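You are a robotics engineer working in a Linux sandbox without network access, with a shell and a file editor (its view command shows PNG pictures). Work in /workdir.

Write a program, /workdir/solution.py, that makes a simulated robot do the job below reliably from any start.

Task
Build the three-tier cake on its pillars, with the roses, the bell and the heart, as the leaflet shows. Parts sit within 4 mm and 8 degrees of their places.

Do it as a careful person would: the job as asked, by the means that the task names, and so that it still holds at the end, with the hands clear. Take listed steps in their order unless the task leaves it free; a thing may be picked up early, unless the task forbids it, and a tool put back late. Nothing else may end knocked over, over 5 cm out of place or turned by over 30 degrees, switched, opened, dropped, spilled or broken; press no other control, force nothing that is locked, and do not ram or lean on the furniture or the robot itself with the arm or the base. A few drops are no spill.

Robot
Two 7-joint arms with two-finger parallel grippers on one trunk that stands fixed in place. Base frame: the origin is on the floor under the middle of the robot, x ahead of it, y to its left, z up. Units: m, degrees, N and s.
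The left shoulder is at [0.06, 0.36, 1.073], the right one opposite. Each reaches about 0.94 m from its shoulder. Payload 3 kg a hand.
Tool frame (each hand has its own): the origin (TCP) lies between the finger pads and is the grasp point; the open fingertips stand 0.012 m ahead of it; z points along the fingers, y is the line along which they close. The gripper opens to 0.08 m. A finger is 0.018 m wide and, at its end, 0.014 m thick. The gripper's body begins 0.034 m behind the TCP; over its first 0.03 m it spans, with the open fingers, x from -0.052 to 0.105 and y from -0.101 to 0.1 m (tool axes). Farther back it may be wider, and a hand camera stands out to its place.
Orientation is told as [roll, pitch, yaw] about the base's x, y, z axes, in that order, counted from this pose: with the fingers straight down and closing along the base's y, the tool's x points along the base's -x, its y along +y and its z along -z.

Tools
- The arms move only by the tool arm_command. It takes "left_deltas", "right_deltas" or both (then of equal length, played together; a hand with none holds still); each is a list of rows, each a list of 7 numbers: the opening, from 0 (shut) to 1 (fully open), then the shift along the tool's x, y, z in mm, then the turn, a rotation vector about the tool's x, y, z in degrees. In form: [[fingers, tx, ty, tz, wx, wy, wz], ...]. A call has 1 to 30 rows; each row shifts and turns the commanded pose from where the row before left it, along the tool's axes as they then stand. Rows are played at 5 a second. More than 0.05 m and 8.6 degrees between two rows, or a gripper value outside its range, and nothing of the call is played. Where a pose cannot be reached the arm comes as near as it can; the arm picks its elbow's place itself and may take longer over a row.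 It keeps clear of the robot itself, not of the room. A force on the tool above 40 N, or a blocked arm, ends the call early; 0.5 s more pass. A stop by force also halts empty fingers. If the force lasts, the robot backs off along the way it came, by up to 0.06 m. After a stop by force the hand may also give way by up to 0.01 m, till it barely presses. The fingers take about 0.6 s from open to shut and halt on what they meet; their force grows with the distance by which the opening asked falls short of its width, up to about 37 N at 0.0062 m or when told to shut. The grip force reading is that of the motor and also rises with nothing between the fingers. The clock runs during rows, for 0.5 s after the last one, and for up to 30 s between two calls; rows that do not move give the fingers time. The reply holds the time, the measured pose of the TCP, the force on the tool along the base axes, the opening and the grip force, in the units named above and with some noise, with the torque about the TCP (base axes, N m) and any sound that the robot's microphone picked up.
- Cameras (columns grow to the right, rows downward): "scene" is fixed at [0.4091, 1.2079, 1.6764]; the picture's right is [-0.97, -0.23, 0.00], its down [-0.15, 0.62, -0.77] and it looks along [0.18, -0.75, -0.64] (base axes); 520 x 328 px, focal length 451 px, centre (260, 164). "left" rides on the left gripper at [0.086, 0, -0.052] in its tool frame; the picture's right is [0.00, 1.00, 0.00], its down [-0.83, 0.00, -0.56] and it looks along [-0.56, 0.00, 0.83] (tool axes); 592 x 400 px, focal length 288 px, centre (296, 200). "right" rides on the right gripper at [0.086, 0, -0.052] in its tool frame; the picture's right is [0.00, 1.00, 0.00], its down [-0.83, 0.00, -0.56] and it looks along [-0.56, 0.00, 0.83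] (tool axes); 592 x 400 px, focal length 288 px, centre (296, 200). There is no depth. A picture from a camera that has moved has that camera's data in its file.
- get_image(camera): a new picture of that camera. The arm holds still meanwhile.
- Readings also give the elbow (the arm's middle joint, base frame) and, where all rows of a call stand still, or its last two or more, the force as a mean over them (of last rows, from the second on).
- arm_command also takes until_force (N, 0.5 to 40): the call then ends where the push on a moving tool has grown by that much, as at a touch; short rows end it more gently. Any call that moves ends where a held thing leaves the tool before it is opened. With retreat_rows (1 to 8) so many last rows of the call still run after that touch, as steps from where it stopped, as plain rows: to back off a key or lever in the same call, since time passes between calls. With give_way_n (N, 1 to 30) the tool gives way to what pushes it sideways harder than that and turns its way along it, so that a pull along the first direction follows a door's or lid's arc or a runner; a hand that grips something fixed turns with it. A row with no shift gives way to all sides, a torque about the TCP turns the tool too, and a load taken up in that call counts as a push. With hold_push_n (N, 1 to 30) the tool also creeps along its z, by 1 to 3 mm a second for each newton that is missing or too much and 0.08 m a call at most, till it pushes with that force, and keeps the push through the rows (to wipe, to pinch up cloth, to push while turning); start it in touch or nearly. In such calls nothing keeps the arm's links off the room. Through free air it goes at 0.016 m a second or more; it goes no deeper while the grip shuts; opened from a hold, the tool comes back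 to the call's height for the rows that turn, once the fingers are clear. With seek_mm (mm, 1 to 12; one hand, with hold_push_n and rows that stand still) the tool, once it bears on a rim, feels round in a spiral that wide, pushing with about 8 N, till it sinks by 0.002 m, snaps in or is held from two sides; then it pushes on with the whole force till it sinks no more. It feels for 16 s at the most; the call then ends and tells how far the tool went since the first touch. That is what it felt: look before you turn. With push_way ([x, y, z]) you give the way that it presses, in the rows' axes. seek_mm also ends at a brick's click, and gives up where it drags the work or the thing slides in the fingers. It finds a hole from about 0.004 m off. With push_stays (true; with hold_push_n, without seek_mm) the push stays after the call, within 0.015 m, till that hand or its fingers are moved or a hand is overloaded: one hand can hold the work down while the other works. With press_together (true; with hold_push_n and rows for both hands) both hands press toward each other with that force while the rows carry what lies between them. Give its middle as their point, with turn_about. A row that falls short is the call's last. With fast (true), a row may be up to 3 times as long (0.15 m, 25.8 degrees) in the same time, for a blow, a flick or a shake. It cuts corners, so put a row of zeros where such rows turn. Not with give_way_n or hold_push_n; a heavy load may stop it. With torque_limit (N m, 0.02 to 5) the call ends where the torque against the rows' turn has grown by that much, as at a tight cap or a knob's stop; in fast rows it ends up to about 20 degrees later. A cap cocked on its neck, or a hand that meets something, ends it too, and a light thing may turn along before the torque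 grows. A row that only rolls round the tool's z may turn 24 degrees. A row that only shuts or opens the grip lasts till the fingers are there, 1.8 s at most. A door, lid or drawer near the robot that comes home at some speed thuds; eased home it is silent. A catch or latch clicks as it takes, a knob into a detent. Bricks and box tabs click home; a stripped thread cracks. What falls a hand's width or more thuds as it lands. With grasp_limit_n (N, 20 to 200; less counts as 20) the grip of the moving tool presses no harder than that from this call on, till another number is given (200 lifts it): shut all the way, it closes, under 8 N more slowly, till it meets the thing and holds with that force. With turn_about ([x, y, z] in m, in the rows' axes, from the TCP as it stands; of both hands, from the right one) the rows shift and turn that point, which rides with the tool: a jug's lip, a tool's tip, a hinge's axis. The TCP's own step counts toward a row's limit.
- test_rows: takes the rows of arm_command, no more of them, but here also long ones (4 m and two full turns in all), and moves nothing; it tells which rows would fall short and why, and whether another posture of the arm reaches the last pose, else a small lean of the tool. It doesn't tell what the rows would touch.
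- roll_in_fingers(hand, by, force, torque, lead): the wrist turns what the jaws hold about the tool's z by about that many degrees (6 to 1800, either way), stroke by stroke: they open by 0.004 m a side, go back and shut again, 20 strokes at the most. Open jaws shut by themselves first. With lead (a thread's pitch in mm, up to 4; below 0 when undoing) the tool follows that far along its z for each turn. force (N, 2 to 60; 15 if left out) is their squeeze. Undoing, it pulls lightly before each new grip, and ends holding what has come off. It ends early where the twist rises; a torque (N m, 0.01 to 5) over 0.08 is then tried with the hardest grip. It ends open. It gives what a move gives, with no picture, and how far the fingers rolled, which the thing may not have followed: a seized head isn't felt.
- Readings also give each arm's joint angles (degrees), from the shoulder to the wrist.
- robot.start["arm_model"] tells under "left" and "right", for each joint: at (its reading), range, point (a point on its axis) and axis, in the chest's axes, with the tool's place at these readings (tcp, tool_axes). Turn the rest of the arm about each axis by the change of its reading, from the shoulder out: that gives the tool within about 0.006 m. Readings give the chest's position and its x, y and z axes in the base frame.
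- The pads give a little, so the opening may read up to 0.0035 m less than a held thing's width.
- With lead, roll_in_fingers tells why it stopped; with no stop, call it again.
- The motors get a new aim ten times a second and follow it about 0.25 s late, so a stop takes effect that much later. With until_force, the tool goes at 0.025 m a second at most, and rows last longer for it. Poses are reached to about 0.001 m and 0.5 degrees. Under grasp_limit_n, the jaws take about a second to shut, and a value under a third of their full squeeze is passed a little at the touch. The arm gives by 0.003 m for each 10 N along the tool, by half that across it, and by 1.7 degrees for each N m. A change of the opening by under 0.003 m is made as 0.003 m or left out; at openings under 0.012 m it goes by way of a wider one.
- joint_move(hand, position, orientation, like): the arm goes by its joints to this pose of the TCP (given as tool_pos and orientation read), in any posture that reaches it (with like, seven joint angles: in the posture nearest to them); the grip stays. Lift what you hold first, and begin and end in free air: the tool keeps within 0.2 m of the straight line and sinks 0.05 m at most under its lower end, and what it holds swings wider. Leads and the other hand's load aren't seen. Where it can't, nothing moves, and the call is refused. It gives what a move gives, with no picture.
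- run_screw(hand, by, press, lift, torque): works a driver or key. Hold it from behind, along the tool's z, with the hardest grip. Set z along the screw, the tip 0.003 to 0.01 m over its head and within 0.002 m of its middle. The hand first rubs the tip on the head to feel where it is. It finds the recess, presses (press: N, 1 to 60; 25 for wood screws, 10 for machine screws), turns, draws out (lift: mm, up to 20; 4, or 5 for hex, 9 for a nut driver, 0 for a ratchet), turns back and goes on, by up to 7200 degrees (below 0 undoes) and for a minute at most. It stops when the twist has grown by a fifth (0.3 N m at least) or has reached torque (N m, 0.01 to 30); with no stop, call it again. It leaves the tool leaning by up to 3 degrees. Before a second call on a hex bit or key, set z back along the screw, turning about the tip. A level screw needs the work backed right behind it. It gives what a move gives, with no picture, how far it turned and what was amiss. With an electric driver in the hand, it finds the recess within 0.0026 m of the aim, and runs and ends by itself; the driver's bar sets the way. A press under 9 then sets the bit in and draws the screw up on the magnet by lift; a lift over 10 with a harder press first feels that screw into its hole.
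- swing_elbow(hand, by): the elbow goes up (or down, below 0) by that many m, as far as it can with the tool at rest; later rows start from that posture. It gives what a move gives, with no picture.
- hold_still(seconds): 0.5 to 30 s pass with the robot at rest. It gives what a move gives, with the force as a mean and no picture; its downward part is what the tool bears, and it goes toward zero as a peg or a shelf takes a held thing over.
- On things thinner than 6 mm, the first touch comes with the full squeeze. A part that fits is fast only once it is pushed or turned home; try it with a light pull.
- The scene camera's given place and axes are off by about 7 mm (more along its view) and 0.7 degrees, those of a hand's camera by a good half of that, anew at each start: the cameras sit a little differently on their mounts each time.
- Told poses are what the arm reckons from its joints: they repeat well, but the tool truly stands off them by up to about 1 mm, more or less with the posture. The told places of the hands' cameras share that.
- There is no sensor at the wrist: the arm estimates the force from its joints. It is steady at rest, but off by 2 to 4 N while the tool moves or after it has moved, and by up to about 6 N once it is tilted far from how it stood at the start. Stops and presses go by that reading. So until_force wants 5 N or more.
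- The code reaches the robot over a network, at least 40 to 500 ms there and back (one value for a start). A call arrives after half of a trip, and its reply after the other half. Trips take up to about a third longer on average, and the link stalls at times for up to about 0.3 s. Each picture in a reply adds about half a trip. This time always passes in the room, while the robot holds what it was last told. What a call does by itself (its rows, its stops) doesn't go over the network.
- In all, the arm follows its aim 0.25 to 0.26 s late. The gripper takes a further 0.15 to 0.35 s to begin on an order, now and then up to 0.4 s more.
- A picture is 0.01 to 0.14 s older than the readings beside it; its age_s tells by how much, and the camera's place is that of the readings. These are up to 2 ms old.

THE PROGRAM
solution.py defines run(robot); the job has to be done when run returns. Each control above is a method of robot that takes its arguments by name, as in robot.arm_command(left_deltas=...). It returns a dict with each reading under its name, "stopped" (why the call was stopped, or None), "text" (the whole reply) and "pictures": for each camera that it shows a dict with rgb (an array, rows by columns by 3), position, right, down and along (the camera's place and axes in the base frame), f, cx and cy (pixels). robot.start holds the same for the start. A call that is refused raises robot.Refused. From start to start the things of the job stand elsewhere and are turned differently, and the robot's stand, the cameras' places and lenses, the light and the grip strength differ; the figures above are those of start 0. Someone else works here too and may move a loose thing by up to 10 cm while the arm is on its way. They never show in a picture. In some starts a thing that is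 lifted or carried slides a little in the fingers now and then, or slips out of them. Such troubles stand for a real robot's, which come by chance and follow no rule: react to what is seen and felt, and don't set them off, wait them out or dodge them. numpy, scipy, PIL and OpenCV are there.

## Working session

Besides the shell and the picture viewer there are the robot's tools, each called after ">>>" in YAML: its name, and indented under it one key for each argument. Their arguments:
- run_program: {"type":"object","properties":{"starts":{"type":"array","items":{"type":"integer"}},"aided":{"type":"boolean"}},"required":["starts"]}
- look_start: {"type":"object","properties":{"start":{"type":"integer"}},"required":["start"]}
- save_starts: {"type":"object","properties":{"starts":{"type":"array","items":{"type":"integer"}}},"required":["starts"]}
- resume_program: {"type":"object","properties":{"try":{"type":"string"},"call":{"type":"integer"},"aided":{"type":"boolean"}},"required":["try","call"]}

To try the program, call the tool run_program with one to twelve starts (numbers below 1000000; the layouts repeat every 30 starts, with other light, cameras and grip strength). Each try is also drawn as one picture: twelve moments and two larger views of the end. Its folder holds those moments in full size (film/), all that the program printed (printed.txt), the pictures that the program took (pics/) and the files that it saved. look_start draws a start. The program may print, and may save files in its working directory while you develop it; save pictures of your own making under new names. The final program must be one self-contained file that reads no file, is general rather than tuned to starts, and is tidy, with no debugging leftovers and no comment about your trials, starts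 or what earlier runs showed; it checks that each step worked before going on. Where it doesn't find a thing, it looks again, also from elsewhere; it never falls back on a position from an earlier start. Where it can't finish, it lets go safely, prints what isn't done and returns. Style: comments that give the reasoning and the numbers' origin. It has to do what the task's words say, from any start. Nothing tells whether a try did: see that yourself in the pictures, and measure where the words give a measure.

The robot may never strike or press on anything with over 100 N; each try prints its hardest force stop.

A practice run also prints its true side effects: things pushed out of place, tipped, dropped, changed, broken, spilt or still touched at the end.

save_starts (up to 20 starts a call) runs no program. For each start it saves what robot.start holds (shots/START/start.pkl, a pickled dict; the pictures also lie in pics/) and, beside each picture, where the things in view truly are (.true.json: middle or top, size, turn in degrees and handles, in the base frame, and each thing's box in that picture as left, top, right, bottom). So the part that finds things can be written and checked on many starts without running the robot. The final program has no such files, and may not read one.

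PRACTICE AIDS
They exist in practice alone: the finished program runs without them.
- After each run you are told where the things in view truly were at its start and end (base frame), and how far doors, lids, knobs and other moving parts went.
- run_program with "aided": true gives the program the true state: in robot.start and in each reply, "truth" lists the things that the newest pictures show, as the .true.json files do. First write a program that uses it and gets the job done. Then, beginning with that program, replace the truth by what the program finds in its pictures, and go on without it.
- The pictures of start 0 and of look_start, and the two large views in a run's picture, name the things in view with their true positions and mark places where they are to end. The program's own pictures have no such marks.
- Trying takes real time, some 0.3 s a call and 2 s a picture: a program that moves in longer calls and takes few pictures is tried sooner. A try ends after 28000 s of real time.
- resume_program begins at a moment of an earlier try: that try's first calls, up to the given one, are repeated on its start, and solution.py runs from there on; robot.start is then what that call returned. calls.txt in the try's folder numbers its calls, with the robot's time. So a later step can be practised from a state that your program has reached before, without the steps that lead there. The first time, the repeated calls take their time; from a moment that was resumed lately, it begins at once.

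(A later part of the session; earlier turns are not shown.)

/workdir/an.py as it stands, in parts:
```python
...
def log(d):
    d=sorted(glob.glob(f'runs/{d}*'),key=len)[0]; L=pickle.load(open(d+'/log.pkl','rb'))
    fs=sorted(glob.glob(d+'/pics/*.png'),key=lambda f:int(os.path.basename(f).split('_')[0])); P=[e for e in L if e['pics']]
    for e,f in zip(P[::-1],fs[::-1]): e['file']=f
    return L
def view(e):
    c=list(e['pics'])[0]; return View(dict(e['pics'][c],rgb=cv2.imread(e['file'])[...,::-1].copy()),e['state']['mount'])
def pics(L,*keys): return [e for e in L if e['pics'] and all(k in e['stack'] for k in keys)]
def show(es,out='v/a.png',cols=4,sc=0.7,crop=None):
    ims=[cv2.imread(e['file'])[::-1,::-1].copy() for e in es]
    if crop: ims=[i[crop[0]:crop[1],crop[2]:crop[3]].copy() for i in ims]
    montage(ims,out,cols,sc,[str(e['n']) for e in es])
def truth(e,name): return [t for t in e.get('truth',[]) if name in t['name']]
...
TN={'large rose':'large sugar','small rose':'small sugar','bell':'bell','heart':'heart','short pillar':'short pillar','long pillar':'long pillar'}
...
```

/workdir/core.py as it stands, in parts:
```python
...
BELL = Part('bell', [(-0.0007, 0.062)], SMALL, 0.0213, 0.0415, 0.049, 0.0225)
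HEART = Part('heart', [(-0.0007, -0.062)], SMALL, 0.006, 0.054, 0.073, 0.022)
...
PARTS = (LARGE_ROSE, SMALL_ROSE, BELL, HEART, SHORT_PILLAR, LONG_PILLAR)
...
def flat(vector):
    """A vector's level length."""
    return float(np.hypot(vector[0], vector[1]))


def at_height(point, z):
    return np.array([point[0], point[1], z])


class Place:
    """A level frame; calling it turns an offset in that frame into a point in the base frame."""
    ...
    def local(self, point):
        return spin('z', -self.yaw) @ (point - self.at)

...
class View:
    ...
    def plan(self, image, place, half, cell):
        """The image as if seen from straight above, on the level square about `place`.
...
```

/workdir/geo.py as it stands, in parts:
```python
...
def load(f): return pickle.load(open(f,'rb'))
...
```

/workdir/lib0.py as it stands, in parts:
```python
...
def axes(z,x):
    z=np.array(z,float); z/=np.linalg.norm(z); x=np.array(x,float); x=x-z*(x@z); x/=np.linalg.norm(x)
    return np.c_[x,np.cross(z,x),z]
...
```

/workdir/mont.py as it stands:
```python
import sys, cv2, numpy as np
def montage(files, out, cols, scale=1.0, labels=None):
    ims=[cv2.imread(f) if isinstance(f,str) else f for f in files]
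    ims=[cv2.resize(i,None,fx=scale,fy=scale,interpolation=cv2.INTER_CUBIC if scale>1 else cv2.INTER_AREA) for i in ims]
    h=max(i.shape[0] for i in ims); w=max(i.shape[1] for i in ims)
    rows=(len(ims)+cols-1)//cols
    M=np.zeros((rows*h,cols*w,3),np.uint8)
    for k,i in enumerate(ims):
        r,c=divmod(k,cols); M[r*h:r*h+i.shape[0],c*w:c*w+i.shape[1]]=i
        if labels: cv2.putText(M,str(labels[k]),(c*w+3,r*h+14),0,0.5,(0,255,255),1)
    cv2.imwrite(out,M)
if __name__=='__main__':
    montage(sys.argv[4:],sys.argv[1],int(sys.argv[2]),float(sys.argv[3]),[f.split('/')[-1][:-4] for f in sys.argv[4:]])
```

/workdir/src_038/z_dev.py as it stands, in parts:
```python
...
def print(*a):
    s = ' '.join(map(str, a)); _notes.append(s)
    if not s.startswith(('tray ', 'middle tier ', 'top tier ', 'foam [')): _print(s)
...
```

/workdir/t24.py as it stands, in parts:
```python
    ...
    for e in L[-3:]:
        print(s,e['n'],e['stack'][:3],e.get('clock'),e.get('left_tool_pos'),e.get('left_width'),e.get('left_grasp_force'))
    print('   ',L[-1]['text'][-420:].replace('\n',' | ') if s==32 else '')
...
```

>>> run_program:
  starts: [0,1,3,7,10,12,14,16]
  aided: true

```text
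start 0: the program ran to its end; ended at 218 s after 145 calls; force stops 0; side effects: none; picture: runs/040_start0/film.png
truly, at the start (base frame, m): bottom cake tier middle [0.716, 0.183, 0.773], turned -87.0 degrees; middle cake tier middle [0.647, 0.536, 0.794], turned -89.0 degrees; top cake tier middle [0.783, 0.438, 0.792], turned -89.0 degrees; large sugar rose middle [0.603, -0.013, 0.766], turned -89.0 degrees; small sugar rose middle [0.66, -0.011, 0.764], turned -89.0 degrees; short pillar middle [0.776, -0.008, 0.78], turned -89.0 degrees; long pillar middle [0.836, -0.007, 0.789], turned -89.0 degrees; large sugar rose middle [0.604, -0.075, 0.766], turned -89.0 degrees; small sugar rose middle [0.661, -0.073, 0.764], turned -89.0 degrees; short pillar middle [0.777, -0.07, 0.78], turned -89.0 degrees; long pillar middle [0.837, -0.069, 0.789], turned -89.0 degrees; large sugar rose middle [0.605, -0.137, 0.766], turned -89.0 degrees; small sugar rose middle [0.662, -0.135, 0.764], turned -89.0 degrees; short pillar middle [0.778, -0.132, 0.78], turned -89.0 degrees; long pillar middle [0.838, -0.131, 0.789], turned -89.0 degrees; large sugar rose middle [0.607, -0.199, 0.766], turned -89.0 degrees
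truly, at the end (base frame, m): bottom cake tier middle [0.716, 0.183, 0.773], turned -87.0 degrees; middle cake tier middle [0.647, 0.536, 0.794], turned -89.0 degrees; top cake tier middle [0.783, 0.438, 0.792], turned -89.0 degrees; large sugar rose middle [0.716, 0.157, 0.828], turned -26.0 degrees; small sugar rose middle [0.547, 0.019, 0.764], turned -89.0 degrees; short pillar middle [0.718, 0.107, 0.816], turned -45.0 degrees; long pillar middle [0.723, 0.021, 0.789], turned -89.0 degrees; large sugar rose middle [0.49, -0.043, 0.765], turned -89.0 degrees; small sugar rose middle [0.547, -0.042, 0.764], turned -89.0 degrees; short pillar middle [0.664, -0.041, 0.78], turned -89.0 degrees; long pillar middle [0.724, -0.041, 0.789], turned -89.0 degrees; large sugar rose middle [0.491, -0.106, 0.766], turned -89.0 degrees; small sugar rose middle [0.548, -0.105, 0.764], turned -89.0 degrees; short pillar middle [0.665, -0.103, 0.78], turned -89.0 degrees; long pillar middle [0.557, 0.349, 0.755], turned 26.0 degrees; large sugar rose middle [0.492, -0.168, 0.766], turned -89.0 degrees
  108 ['_drop', 'g'] short pillar stopped in row 7 (left hand): the held thing left the tool; the comman [-1.  1. -1.]
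The short pillar has slipped at the lift and is taken again.
The cake is built.
calls 145

start 1: the program ran to its end; ended at 179 s after 136 calls; force stops 0; side effects: none; picture: runs/040_start1/film.png
truly, at the start (base frame, m): bottom cake tier middle [0.738, 0.193, 0.773], turned -99.0 degrees; middle cake tier middle [0.708, 0.578, 0.794], turned -79.0 degrees; top cake tier middle [0.859, 0.504, 0.792], turned -79.0 degrees; large sugar rose middle [0.588, -0.058, 0.766], turned -81.0 degrees; small sugar rose middle [0.644, -0.048, 0.764], turned -81.0 degrees; short pillar middle [0.759, -0.03, 0.78], turned -81.0 degrees; long pillar middle [0.818, -0.021, 0.789], turned -81.0 degrees; large sugar rose middle [0.597, -0.119, 0.766], turned -81.0 degrees; small sugar rose middle [0.654, -0.109, 0.764], turned -81.0 degrees; short pillar middle [0.768, -0.091, 0.78], turned -81.0 degrees; long pillar middle [0.828, -0.082, 0.789], turned -81.0 degrees; large sugar rose middle [0.607, -0.18, 0.766], turned -81.0 degrees; small sugar rose middle [0.663, -0.171, 0.764], turned -81.0 degrees; short pillar middle [0.778, -0.153, 0.78], turned -81.0 degrees; long pillar middle [0.837, -0.143, 0.789], turned -81.0 degrees; large sugar rose middle [0.617, -0.241, 0.766], turned -81.0 degrees
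truly, at the end (base frame, m): bottom cake tier middle [0.738, 0.193, 0.773], turned -99.0 degrees; middle cake tier middle [0.708, 0.578, 0.794], turned -79.0 degrees; top cake tier middle [0.859, 0.504, 0.792], turned -79.0 degrees; large sugar rose middle [0.454, -0.041, 0.766], turned -81.0 degrees; small sugar rose middle [0.51, -0.031, 0.764], turned -81.0 degrees; short pillar middle [0.625, -0.014, 0.78], turned -81.0 degrees; large sugar rose middle [0.463, -0.102, 0.765], turned -81.0 degrees; small sugar rose middle [0.521, -0.092, 0.764], turned -81.0 degrees; short pillar middle [0.699, 0.061, 0.749], turned -83.0 degrees; long pillar middle [0.692, -0.065, 0.79], turned -81.0 degrees; large sugar rose middle [0.545, -0.108, 0.775], turned -83.0 degrees; small sugar rose middle [0.53, -0.154, 0.764], turned -81.0 degrees; short pillar middle [0.644, -0.136, 0.78], turned -81.0 degrees; long pillar middle [0.701, -0.127, 0.79], turned -81.0 degrees; large sugar rose middle [0.483, -0.224, 0.765], turned -81.0 degrees; small sugar rose middle [0.538, -0.215, 0.764], turned -81.0 degrees
The cake is built.
calls 136

start 3: the program ran to its end; ended at 177 s after 133 calls; force stops 0; side effects: tc bud1 on the floor; picture: runs/040_start3/film.png
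truly, at the start (base frame, m): bottom cake tier middle [0.759, 0.196, 0.773], turned -88.0 degrees; middle cake tier middle [0.686, 0.544, 0.794], turned -88.0 degrees; top cake tier middle [0.824, 0.448, 0.792], turned -88.0 degrees; large sugar rose middle [0.62, 0.009, 0.766], turned -94.0 degrees; small sugar rose middle [0.677, 0.005, 0.764], turned -94.0 degrees; short pillar middle [0.793, -0.004, 0.78], turned -94.0 degrees; long pillar middle [0.853, -0.008, 0.789], turned -94.0 degrees; large sugar rose middle [0.615, -0.053, 0.766], turned -94.0 degrees; small sugar rose middle [0.672, -0.057, 0.764], turned -94.0 degrees; short pillar middle [0.788, -0.066, 0.78], turned -94.0 degrees; long pillar middle [0.848, -0.07, 0.789], turned -94.0 degrees; large sugar rose middle [0.611, -0.115, 0.766], turned -94.0 degrees; small sugar rose middle [0.668, -0.119, 0.764], turned -94.0 degrees; short pillar middle [0.784, -0.127, 0.78], turned -94.0 degrees; long pillar middle [0.843, -0.132, 0.789], turned -94.0 degrees; large sugar rose middle [0.606, -0.177, 0.766], turned -94.0 degrees
truly, at the end (base frame, m): bottom cake tier middle [0.759, 0.196, 0.773], turned -88.0 degrees; middle cake tier middle [0.686, 0.544, 0.794], turned -88.0 degrees; top cake tier middle [0.824, 0.448, 0.792], turned -88.0 degrees; large sugar rose middle [0.625, 0.15, 0.75], turned 45.0 degrees; small sugar rose middle [0.558, 0.046, 0.764], turned -94.0 degrees; short pillar middle [0.671, 0.035, 0.78], turned -107.0 degrees; long pillar middle [0.735, 0.037, 0.789], turned -94.0 degrees; large sugar rose middle [0.497, -0.012, 0.765], turned -95.0 degrees; small sugar rose middle [0.48, 0.176, 0.008], turned -105.0 degrees; short pillar middle [0.667, -0.026, 0.78],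 turned -78.0 degrees; long pillar middle [0.729, -0.027, 0.79], turned -94.0 degrees; large sugar rose middle [0.493, -0.075, 0.766], turned -94.0 degrees; small sugar rose middle [0.55, -0.078, 0.764], turned -94.0 degrees; short pillar middle [0.665, -0.085, 0.78], turned -94.0 degrees; long pillar middle [0.725, -0.088, 0.79], turned -94.0 degrees; large sugar rose middle [0.489, -0.137, 0.766], turned -94.0 degrees
The cake is built.
calls 133

start 7: the program ran to its end; ended at 200 s after 157 calls; force stops 0; side effects: none; picture: runs/040_start7/film.png
truly, at the start (base frame, m): bottom cake tier middle [0.727, 0.2, 0.773], turned -99.0 degrees; middle cake tier middle [0.659, 0.594, 0.794], turned -88.0 degrees; top cake tier middle [0.798, 0.5, 0.792], turned -88.0 degrees; large sugar rose middle [0.579, -0.039, 0.766], turned -86.0 degrees; small sugar rose middle [0.636, -0.035, 0.764], turned -86.0 degrees; short pillar middle [0.752, -0.027, 0.78], turned -86.0 degrees; long pillar middle [0.812, -0.023, 0.789], turned -86.0 degrees; large sugar rose middle [0.583, -0.101, 0.766], turned -86.0 degrees; small sugar rose middle [0.64, -0.097, 0.764], turned -86.0 degrees; short pillar middle [0.756, -0.089, 0.78], turned -86.0 degrees; long pillar middle [0.816, -0.085, 0.789], turned -86.0 degrees; large sugar rose middle [0.587, -0.163, 0.766], turned -86.0 degrees; small sugar rose middle [0.645, -0.159, 0.764], turned -86.0 degrees; short pillar middle [0.76, -0.151, 0.78], turned -86.0 degrees; long pillar middle [0.82, -0.147, 0.789], turned -86.0 degrees; large sugar rose middle [0.592, -0.225, 0.766], turned -86.0 degrees
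truly, at the end (base frame, m): bottom cake tier middle [0.727, 0.2, 0.773], turned -99.0 degrees; middle cake tier middle [0.659, 0.594, 0.794], turned -88.0 degrees; top cake tier middle [0.798, 0.5, 0.792], turned -88.0 degrees; large sugar rose middle [0.457, -0.04, 0.775], turned -41.0 degrees; small sugar rose middle [0.558, -0.003, 0.77], turned -141.0 degrees; short pillar middle [0.629, -0.002, 0.78], turned -86.0 degrees; long pillar middle [0.689, 0.003, 0.789], turned -86.0 degrees; large sugar rose middle [0.46, -0.077, 0.765], turned -86.0 degrees; small sugar rose middle [0.518, -0.072, 0.764], turned -86.0 degrees; short pillar middle [0.634, -0.064, 0.78], turned -86.0 degrees; long pillar middle [0.729, 0.057, 0.763], turned -7.0 degrees; large sugar rose middle [0.465, -0.139, 0.766], turned -86.0 degrees; small sugar rose middle [0.522, -0.134, 0.764], turned -86.0 degrees; short pillar middle [0.637, -0.127, 0.78], turned -88.0 degrees; long pillar middle [0.698, -0.121, 0.789], turned -86.0 degrees; large sugar rose middle [0.47, -0.2, 0.766], turned -86.0 degrees
The long pillar has slipped at the lift and is taken again.
The cake is built.
calls 157

start 10: the program ran to its end; ended at 202 s after 136 calls; force stops 0; side effects: none; picture: runs/040_start10/film.png
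truly, at the start (base frame, m): bottom cake tier middle [0.734, 0.204, 0.773], turned -77.0 degrees; middle cake tier middle [0.672, 0.56, 0.794], turned -93.0 degrees; top cake tier middle [0.802, 0.453, 0.792], turned -93.0 degrees; large sugar rose middle [0.62, -0.045, 0.766], turned -90.0 degrees; small sugar rose middle [0.677, -0.045, 0.764], turned -90.0 degrees; short pillar middle [0.793, -0.045, 0.78], turned -90.0 degrees; long pillar middle [0.853, -0.046, 0.789], turned -90.0 degrees; large sugar rose middle [0.619, -0.107, 0.766], turned -90.0 degrees; small sugar rose middle [0.676, -0.107, 0.764], turned -90.0 degrees; short pillar middle [0.792, -0.107, 0.78], turned -90.0 degrees; long pillar middle [0.852, -0.108, 0.789], turned -90.0 degrees; large sugar rose middle [0.619, -0.169, 0.766], turned -90.0 degrees; small sugar rose middle [0.676, -0.169, 0.764], turned -90.0 degrees; short pillar middle [0.792, -0.169, 0.78], turned -90.0 degrees; long pillar middle [0.852, -0.17, 0.789], turned -90.0 degrees; large sugar rose middle [0.618, -0.231, 0.766], turned -90.0 degrees
truly, at the end (base frame, m): bottom cake tier middle [0.734, 0.204, 0.773], turned -77.0 degrees; middle cake tier middle [0.672, 0.56, 0.794], turned -93.0 degrees; top cake tier middle [0.802, 0.453, 0.792], turned -93.0 degrees; large sugar rose middle [0.466, -0.001, 0.766], turned -90.0 degrees; small sugar rose middle [0.523, -0.001, 0.764], turned -90.0 degrees; short pillar middle [0.639, -0.001, 0.78], turned -90.0 degrees; long pillar middle [0.697, 0.001, 0.79], turned -90.0 degrees; large sugar rose middle [0.569, 0.112, 0.761], turned -105.0 degrees; small sugar rose middle [0.523, -0.062, 0.764], turned -90.0 degrees; short pillar middle [0.642, -0.063, 0.78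], turned -90.0 degrees; long pillar middle [0.698, -0.061, 0.79], turned -90.0 degrees; large sugar rose middle [0.465, -0.125, 0.766], turned -90.0 degrees; small sugar rose middle [0.522, -0.125, 0.764], turned -90.0 degrees; short pillar middle [0.639, -0.125, 0.78], turned -90.0 degrees; long pillar middle [0.697, -0.123, 0.79], turned -90.0 degrees; large sugar rose middle [0.465, -0.187, 0.766], turned -90.0 degrees
The cake is built.
calls 136

start 12: the program ran to its end; ended at 179 s after 136 calls; force stops 0; side effects: none; picture: runs/040_start12/film.png
truly, at the start (base frame, m): bottom cake tier middle [0.726, 0.225, 0.773], turned -86.0 degrees; middle cake tier middle [0.646, 0.594, 0.794], turned -87.0 degrees; top cake tier middle [0.786, 0.502, 0.792], turned -87.0 degrees; large sugar rose middle [0.606, 0.021, 0.766], turned -89.0 degrees; small sugar rose middle [0.663, 0.023, 0.764], turned -89.0 degrees; short pillar middle [0.779, 0.024, 0.78], turned -89.0 degrees; long pillar middle [0.839, 0.025, 0.789], turned -89.0 degrees; large sugar rose middle [0.607, -0.041, 0.766], turned -89.0 degrees; small sugar rose middle [0.664, -0.039, 0.764], turned -89.0 degrees; short pillar middle [0.78, -0.038, 0.78], turned -89.0 degrees; long pillar middle [0.84, -0.037, 0.789], turned -89.0 degrees; large sugar rose middle [0.608, -0.103, 0.766], turned -89.0 degrees; small sugar rose middle [0.665, -0.101, 0.764], turned -89.0 degrees; short pillar middle [0.781, -0.1, 0.78], turned -89.0 degrees; long pillar middle [0.841, -0.099, 0.789], turned -89.0 degrees; large sugar rose middle [0.609, -0.165, 0.766], turned -89.0 degrees
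truly, at the end (base frame, m): bottom cake tier middle [0.726, 0.225, 0.773], turned -86.0 degrees; middle cake tier middle [0.646, 0.594, 0.794], turned -87.0 degrees; top cake tier middle [0.786, 0.502, 0.792], turned -87.0 degrees; large sugar rose middle [0.499, 0.049, 0.766], turned -89.0 degrees; small sugar rose middle [0.556, 0.051, 0.764], turned -89.0 degrees; short pillar middle [0.67, 0.055, 0.78], turned -89.0 degrees; long pillar middle [0.731, 0.055, 0.79], turned -89.0 degrees; large sugar rose middle [0.5, -0.013, 0.765], turned -88.0 degrees; small sugar rose middle [0.558, -0.012, 0.764], turned -89.0 degrees; short pillar middle [0.674, -0.009, 0.78], turned -89.0 degrees; long pillar middle [0.732, -0.007, 0.79], turned -89.0 degrees; large sugar rose middle [0.501, -0.075, 0.766], turned -89.0 degrees; small sugar rose middle [0.671, 0.106, 0.76], turned 24.0 degrees; short pillar middle [0.711, 0.063, 0.769], turned -7.0 degrees; long pillar middle [0.733, -0.069, 0.79], turned -89.0 degrees; large sugar rose middle [0.502, -0.136, 0.766], turned -89.0 degrees
The cake is built.
calls 136

start 14: the program ran to its end; ended at 221 s after 170 calls; force stops 0; side effects: none; picture: runs/040_start14/film.png
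truly, at the start (base frame, m): bottom cake tier middle [0.748, 0.233, 0.773], turned -92.0 degrees; middle cake tier middle [0.712, 0.589, 0.794], turned -83.0 degrees; top cake tier middle [0.859, 0.508, 0.792], turned -83.0 degrees; large sugar rose middle [0.615, 0.029, 0.766], turned -91.0 degrees; small sugar rose middle [0.672, 0.029, 0.764], turned -91.0 degrees; short pillar middle [0.788, 0.027, 0.78], turned -91.0 degrees; long pillar middle [0.848, 0.025, 0.789], turned -91.0 degrees; large sugar rose middle [0.614, -0.033, 0.766], turned -91.0 degrees; small sugar rose middle [0.671, -0.033, 0.764], turned -91.0 degrees; short pillar middle [0.787, -0.035, 0.78], turned -91.0 degrees; long pillar middle [0.847, -0.036, 0.789], turned -91.0 degrees; large sugar rose middle [0.612, -0.095, 0.766], turned -91.0 degrees; small sugar rose middle [0.67, -0.095, 0.764], turned -91.0 degrees; short pillar middle [0.786, -0.097, 0.78], turned -91.0 degrees; long pillar middle [0.846, -0.098, 0.789], turned -91.0 degrees; large sugar rose middle [0.611, -0.156, 0.766], turned -91.0 degrees
truly, at the end (base frame, m): bottom cake tier middle [0.748, 0.233, 0.773], turned -92.0 degrees; middle cake tier middle [0.712, 0.589, 0.794], turned -83.0 degrees; top cake tier middle [0.859, 0.508, 0.792], turned -83.0 degrees; large sugar rose middle [0.508, 0.06, 0.766], turned -91.0 degrees; small sugar rose middle [0.565, 0.06, 0.764], turned -91.0 degrees; short pillar middle [0.656, 0.145, 0.754], turned 178.0 degrees; long pillar middle [0.741, 0.057, 0.789], turned -91.0 degrees; large sugar rose middle [0.506, -0.002, 0.765], turned -91.0 degrees; small sugar rose middle [0.63, 0.156, 0.759], turned 87.0 degrees; short pillar middle [0.683, -0.006, 0.78], turned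 -90.0 degrees; long pillar middle [0.774, 0.206, 0.817], turned 1.0 degrees; large sugar rose middle [0.506, -0.063, 0.766], turned -91.0 degrees; small sugar rose middle [0.563, -0.064, 0.764], turned -91.0 degrees; short pillar middle [0.68, -0.066, 0.78], turned -91.0 degrees; long pillar middle [0.738, -0.065, 0.79], turned -91.0 degrees; large sugar rose middle [0.611, 0.155, 0.761], turned 84.0 degrees
  111 ['_drop', 'g'] short pillar stopped in row 7 (left hand): the held thing left the tool; the comman [-0. -0. -1.]
The short pillar has slipped at the lift and is taken again.
  122 ['_drop', 'g'] short pillar stopped in row 7 (left hand): the held thing left the tool; the comman [ 0. -2. -1.]
The short pillar has slipped at the lift and is taken again.
  133 ['_drop', 'g'] short pillar stopped in row 6 (left hand): the held thing left the tool; the comman [ 2. -1. -1.]
The short pillar has slipped at the lift and is taken again.
The cake is built.
calls 170

start 16: the program ran to its end; ended at 198 s after 132 calls; force stops 0; side effects: none; picture: runs/040_start16/film.png
truly, at the start (base frame, m): bottom cake tier middle [0.742, 0.186, 0.773], turned -83.0 degrees; middle cake tier middle [0.685, 0.586, 0.794], turned -80.0 degrees; top cake tier middle [0.836, 0.512, 0.792], turned -80.0 degrees; large sugar rose middle [0.609, -0.046, 0.766], turned -88.0 degrees; small sugar rose middle [0.666, -0.044, 0.764], turned -88.0 degrees; short pillar middle [0.782, -0.041, 0.78], turned -88.0 degrees; long pillar middle [0.842, -0.039, 0.789], turned -88.0 degrees; large sugar rose middle [0.611, -0.108, 0.766], turned -88.0 degrees; small sugar rose middle [0.668, -0.106, 0.764], turned -88.0 degrees; short pillar middle [0.784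, -0.103, 0.78], turned -88.0 degrees; long pillar middle [0.844, -0.101, 0.789], turned -88.0 degrees; large sugar rose middle [0.613, -0.17, 0.766], turned -88.0 degrees; small sugar rose middle [0.67, -0.168, 0.764], turned -88.0 degrees; short pillar middle [0.786, -0.164, 0.78], turned -88.0 degrees; long pillar middle [0.846, -0.163, 0.789], turned -88.0 degrees; large sugar rose middle [0.615, -0.232, 0.766], turned -88.0 degrees
truly, at the end (base frame, m): bottom cake tier middle [0.742, 0.186, 0.773], turned -83.0 degrees; middle cake tier middle [0.685, 0.586, 0.794], turned -80.0 degrees; top cake tier middle [0.836, 0.512, 0.792], turned -80.0 degrees; large sugar rose middle [0.646, 0.089, 0.762], turned -44.0 degrees; small sugar rose middle [0.521, -0.008, 0.764], turned -88.0 degrees; short pillar middle [0.637, -0.003, 0.78], turned -88.0 degrees; long pillar middle [0.695, 0.0, 0.79], turned -88.0 degrees; large sugar rose middle [0.467, -0.071, 0.766], turned -89.0 degrees; small sugar rose middle [0.523, -0.07, 0.764], turned -88.0 degrees; short pillar middle [0.639, -0.065, 0.78], turned -88.0 degrees; long pillar middle [0.793, 0.218, 0.817], turned -6.0 degrees; large sugar rose middle [0.468, -0.135, 0.766], turned -88.0 degrees; small sugar rose middle [0.525, -0.132, 0.764], turned -88.0 degrees; short pillar middle [0.641, -0.127, 0.78], turned -88.0 degrees; long pillar middle [0.701, -0.125, 0.789], turned -88.0 degrees; large sugar rose middle [0.47, -0.197, 0.766], turned -88.0 degrees
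The cake is built.
calls 132
```

```bash
cd /workdir && python3 - <<'E'
from an import *
es=[]
L=log('040_start14')
for e in L:
    if 104<=e['n']<=146 and e['stack'][0] in('grip','take','feel'):
        print(e['n'],e['stack'][:2],np.round(e['left_tool_pos'],4),e['left_width'],e['left_grasp_force'],(e['stopped'] or '')[:40], [(t['centre'],t['tilt']) for t in truth(e,'short') if flat(np.subtract(t['centre'],e['left_tool_pos']))<0.02])
P=[e for e in pics(L) if e['stack'][1]=='take' and e['loc']['part']=='short pillar']; es+=P
L=log('040_start0'); es+=[e for e in pics(L) if e['stack'][1]=='take' and e['loc']['part']=='short pillar']
show(es,cols=6,sc=1.0,crop=(0,260,180,410))
# all natural slip-outs so far
import glob
for d in sorted(glob.glob('runs/03[3-9]_*')+glob.glob('runs/040_*')):
    try: L=pickle.load(open(d+'/log.pkl','rb'))
    except: continue
    for i,e in enumerate(L):
        if e.get('stopped') and 'left the tool' in e['stopped'] and e.get('loc',{}).get('part') and 'enter' not in e['stack']: print(d[5:],e['n'],e['stack'][0],e['loc']['part'],e['stopped'][11:17],e['left_width'],'before',L[i-1].get('left_width'),L[i-1].get('left_grasp_force'))
E
```

```text
109 ['feel', 'grasp'] [0.6807 0.0573 0.8012] 0.0347 0.2  [([0.681, 0.058, 0.78], 0)]
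110 ['grip', 'pinch'] [0.68   0.058  0.8011] 0.0172 18.5  [([0.682, 0.057, 0.78], 0)]
111 ['take', '_drop'] [0.68   0.0574 0.8519] 0.0109 0.1 stopped in row 7 (left hand): the held t [([0.682, 0.055, 0.78], 7)]
113 ['grip', 'let_go'] [0.68   0.0571 0.852 ] 0.025 0.0  [([0.682, 0.055, 0.78], 7)]
120 ['feel', 'grasp'] [0.6802 0.0579 0.8013] 0.0351 0.0  [([0.682, 0.055, 0.78], 7)]
121 ['grip', 'pinch'] [0.6804 0.0583 0.8012] 0.0168 18.0  [([0.682, 0.058, 0.78], 0)]
122 ['take', '_drop'] [0.6801 0.0577 0.8521] 0.0105 0.0 stopped in row 7 (left hand): the held t [([0.682, 0.059, 0.78], 2)]
124 ['grip', 'let_go'] [0.6801 0.0578 0.8521] 0.025 0.1  [([0.681, 0.058, 0.78], 0)]
131 ['feel', 'grasp'] [0.6802 0.0582 0.801 ] 0.0351 0.1  [([0.681, 0.058, 0.78], 0)]
132 ['grip', 'pinch'] [0.6804 0.0588 0.8008] 0.0164 18.2  [([0.681, 0.058, 0.78], 0)]
133 ['take', '_drop'] [0.681  0.0586 0.84  ] 0.0051 0.1 stopped in row 6 (left hand): the held t [([0.681, 0.058, 0.78], 0)]
135 ['grip', 'let_go'] [0.681  0.0586 0.8399] 0.025 0.0  [([0.681, 0.058, 0.78], 0)]
142 ['feel', 'grasp'] [0.6805 0.0584 0.8009] 0.0351 0.0  [([0.681, 0.058, 0.78], 0)]
143 ['grip', 'pinch'] [0.6805 0.0584 0.8008] 0.0164 18.6  [([0.681, 0.058, 0.78], 0)]
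144 ['take', '_drop'] [0.6805 0.058  0.8521] 0.0164 18.4  [([0.681, 0.057, 0.831], 0)]
036_start32 373 move short pillar row 6  0.0065 before 0.0166 17.1
036_start34 479 move heart row 6  0.0008 before 0.006 19.9
036_start38 325 move small rose row 5  0.0172 before 0.022 18.0
038_start31 170 take long pillar row 5  0.0086 before 0.0202 20.0
039_start64 303 move small rose row 10 0.0 before None None
039_start66 43 move bell row 6  0.0039 before None None
040_start0 108 take short pillar row 7  0.0081 before 0.017 18.6
040_start14 111 take short pillar row 7  0.0109 before 0.0172 18.5
040_start14 122 take short pillar row 7  0.0105 before 0.0168 18.0
040_start14 133 take short pillar row 6  0.0051 before 0.0164 18.2
```

View /workdir/v/a.png

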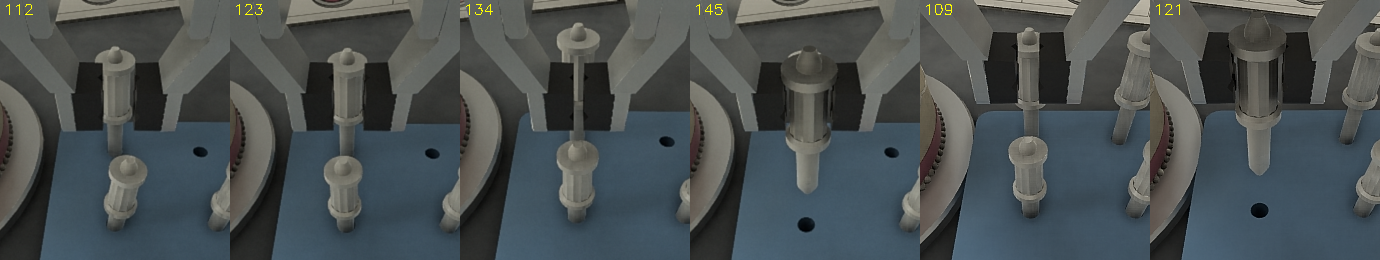

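```bash
cd /workdir && cat > t32.py <<'E'
from an import *
import sys
def drops(run):
    out=[]
    for d in sorted(glob.glob(f'runs/{run}_*'),key=lambda d:int(d.split('start')[1])):
        L=log(d[5:])
        for part in PARTS:
            es=[e for e in L if e['pics'] and e['stack'][1]=='_drop' and e['state']['step']==part.name]
            if len(es)<3: continue
            st=es[0]['state']; foam=Place(*st['foam']); best=None
            for e in L[es[0]['n']-1:]:
                for t in truth(e,TN[part.name]):
                    if t['tilt']>15 and best is None: best=t
            out.append((d[5:],part,es,best,foam,Place(at_height(st['cake'][0],0.8065),st['cake'][1]),st))
    return out
if __name__=='__main__':
  for d,part,es,t,foam,cake,st in drops(sys.argv[1]):
    dr=st['dropped']
    print(d[9:].ljust(3),part.name.ljust(13),'drop at',(foam.local(dr)*100).round().astype(int),end=' ')
    if t: print('foam-local',(foam.local(t['centre'])*1000).round().astype(int),'to cake',round(flat(t['centre']-cake.at)*1000),'tilt',t['tilt'],'away',round(flat(t['centre']-dr)*1000),'edge',round((t['centre'][0]-st['edge'])*1000))
    else: print('-')
E
python3 t32.py 040
```

```text
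0   large rose    drop at [12 22 16] foam-local [ 86 209  68] to cake 53 tilt 111 away 32 edge 179
0   small rose    drop at [-6 -9 21] -
0   bell          drop at [ 0  6 16] -
0   heart         drop at [ 1 -3 34] -
0   short pillar  drop at [11 22 27] foam-local [113 180  57] to cake 76 tilt 90 away 37 edge 206
0   long pillar   drop at [ 7 29 16] foam-local [-48 423  -4] to cake 229 tilt 98 away 179 edge 45
1   large rose    drop at [ 0  6 16] foam-local [-39  12  14] to cake 360 tilt 83 away 66 edge 27
1   small rose    drop at [-6  9 24] -
1   bell          drop at [10 17 16] -
1   heart         drop at [14 18 34] -
1   short pillar  drop at [15 16 27] foam-local [148 159   3] to cake 133 tilt 94 away 2 edge 190
1   long pillar   drop at [25 30 17] foam-local [611 260 -10] to cake 412 tilt 90 away 367 edge 632
3   large rose    drop at [ 1 16 16] foam-local [  1 203 -10] to cake 142 tilt 64 away 43 edge 108
3   small rose    drop at [ 5 18 24] foam-local [-119  209   71] to cake 255 tilt 53 away 166 edge -11
3   bell          drop at [ 4 13 16] -
3   heart         drop at [ 9 15 34] -
3   short pillar  drop at [ 6  3 23] -
3   long pillar   drop at [10 14 20] -
7   large rose    drop at [-8 11 16] foam-local [-116   71   14] to cake 359 tilt 83 away 52 edge -56
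7   small rose    drop at [ 3 15 24] foam-local [-13  97  10] to cake 264 tilt 81 away 72 edge 45
7   bell          drop at [ 4 12 16] -
7   heart         drop at [ 2 -3 34] -
7   short pillar  drop at [ 6 -3 20] -
7   long pillar   drop at [17 17 20] foam-local [162 143   3] to cake 144 tilt 92 away 31 edge 216
10  large rose    drop at [ 0 18 16] foam-local [-12 206   0] to cake 189 tilt 180 away 25 edge 54
10  small rose    drop at [ 9 25 24] -
10  bell          drop at [15 30 12] -
10  heart         drop at [ 6  8 34] -
10  short pillar  drop at [10  9 27] -
10  long pillar   drop at [12 22 20] -
12  large rose    drop at [-7  9 16] -
12  small rose    drop at [ 7 16 24] foam-local [ 58 147   0] to cake 132 tilt 180 away 18 edge 158
12  bell          drop at [ 4 13 16] -
12  heart         drop at [ 0 -6 20] -
12  short pillar  drop at [ 7 11 27] foam-local [ 97 103   9] to cake 163 tilt 90 away 26 edge 198
12  long pillar   drop at [12 -9 20] -
14  large rose    drop at [ 2 20 16] foam-local [-14 184   4] to cake 160 tilt 168 away 32 edge 95
14  small rose    drop at [ 4 19 24] foam-local [ 19 174   0] to cake 139 tilt 136 away 28 edge 128
14  bell          drop at [ 2 10 16] -
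14  heart         drop at [ 5  8 34] -
14  short pillar  drop at [ 9 16 27] foam-local [ 32 180  -5] to cake 127 tilt 102 away 58 edge 140
14  long pillar   drop at [16 23 18] foam-local [149 243  58] to cake 38 tilt 90 away 12 edge 258
16  large rose    drop at [ 8 20 16] foam-local [ 70 185   2] to cake 137 tilt 129 away 15 edge 131
16  small rose    drop at [-6 -9 21] -
16  bell          drop at [ 5 12 16] -
16  heart         drop at [ 0 -6 23] -
16  short pillar  drop at [15 25 27] -
16  long pillar   drop at [21 25 16] foam-local [222 308  57] to cake 60 tilt 90 away 64 edge 278
```

```bash
cd /workdir && python3 - <<'E'
from t32 import *
Dr=drops('040')
es=[es[0] for d,part,es,*_ in Dr if part is HEART]
show(es,cols=4,sc=0.66)
E
```

```text
(no output)
```

View /workdir/v/a.png

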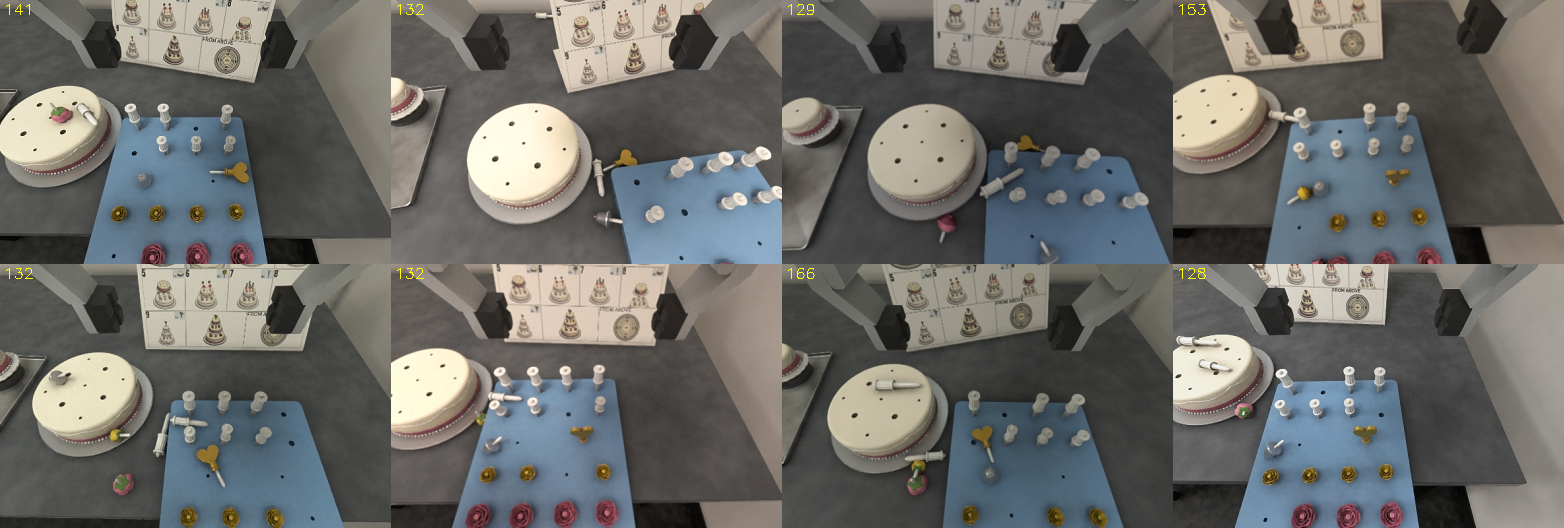

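```bash
cd /workdir && python3 - <<'E'
from t32 import *
Dr=drops('040')
L=log('040_start1')
for n in ('bell','heart'):
    print([t for e in L for t in truth(e,n) if t['tilt']<3][0])
for d,part,es,t,foam,cake,st in Dr:
    if part in (BELL,HEART): print(d[9:],part.name,[(t['centre'],t['tilt']) for e in log(d)[es[0]['n']:] for t in truth(e,part.name)][:1])
def crop(d,pn,c,half=0.06,k=0):
    es=[x for x in Dr if x[0]==f'040_start{d}' and x[1].name==pn][0][2]
    v=view(es[k]); im,_=v.plan(v.rgb,Place(c,0),half,0.0004); im=im[::-1,::-1,::-1].copy()
    for i in range(0,len(im),25): im[i,:6]=255; im[:6,i]=255
    return im
ims=[crop(14,'long pillar',[0.774,0.206,0.817]),crop(0,'short pillar',[0.718,0.107,0.816]),crop(3,'large rose',[0.625,0.15,0.752]),crop(7,'small rose',[0.558,-0.003,0.77]),crop(1,'large rose',[0.545,-0.108,0.775])]
cv2.imwrite('v/a.png',np.hstack(ims))
E
```

```text
Traceback (most recent call last):
  File "<stdin>", line 5, in <module>
IndexError: list index out of range
```

View /workdir/v/a.png

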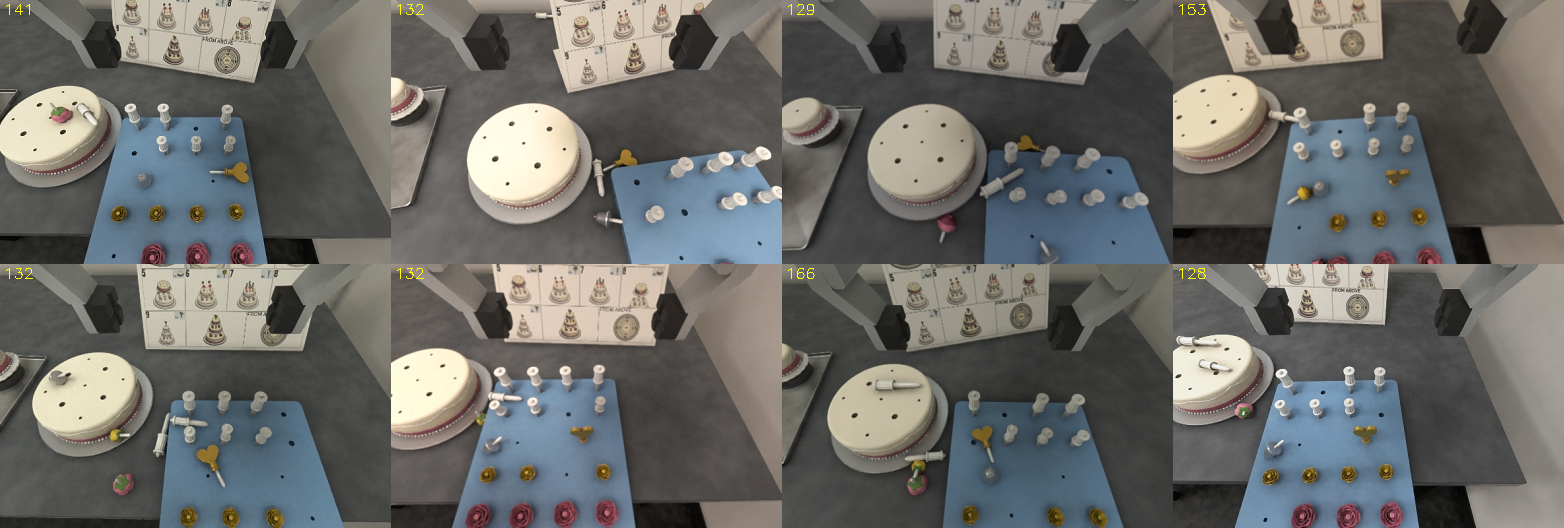

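```bash
cd /workdir && python3 - <<'E'
from t32 import *
Dr=drops('040')
L=log('038_start32')
for n in ('bell','heart'):
    print([t for e in L for t in truth(e,n) if t['tilt']<3][:1])
def get(d,pn,k=0): return view([x for x in Dr if x[0]==f'040_start{d}' and x[1].name==pn][0][2][k])
def at(d,px,z):
    v=get(d,'heart'); p=np.array([592-1-px[0]/0.66,400-1-px[1]/0.66]); r=v.axes@np.r_[(p-v.middle)/v.focal,1]; return v.at+r*(z-v.at[2])/r[2]
def crop(d,pn,c,half=0.06,k=0):
    v=get(d,pn,k); im,_=v.plan(v.rgb,Place(c,0),half,0.0004); im=im[::-1,::-1,::-1].copy()
    for i in range(0,len(im),25): im[i,:6]=255; im[:6,i]=255
    return im
ims=[crop(14,'long pillar',[0.774,0.206,0.817]),crop(0,'short pillar',[0.718,0.107,0.816]),crop(3,'large rose',[0.625,0.15,0.752]),crop(7,'small rose',[0.558,-0.003,0.77]),crop(1,'large rose',[0.545,-0.108,0.775])]
im2=[crop(1,'bell',at(1,(606-391,218),0.75)),crop(10,'heart',at(10,(212,465-264),0.765)),crop(0,'heart',at(0,(230,174),0.765)),crop(16,'bell',at(16,(1276-1173,448-264),0.77)),crop(10,'bell',at(10,(60,377-264),0.817))]
cv2.imwrite('v/a.png',np.vstack([np.hstack(ims),np.hstack(im2)]))
E
```

```text
[]
[]
```

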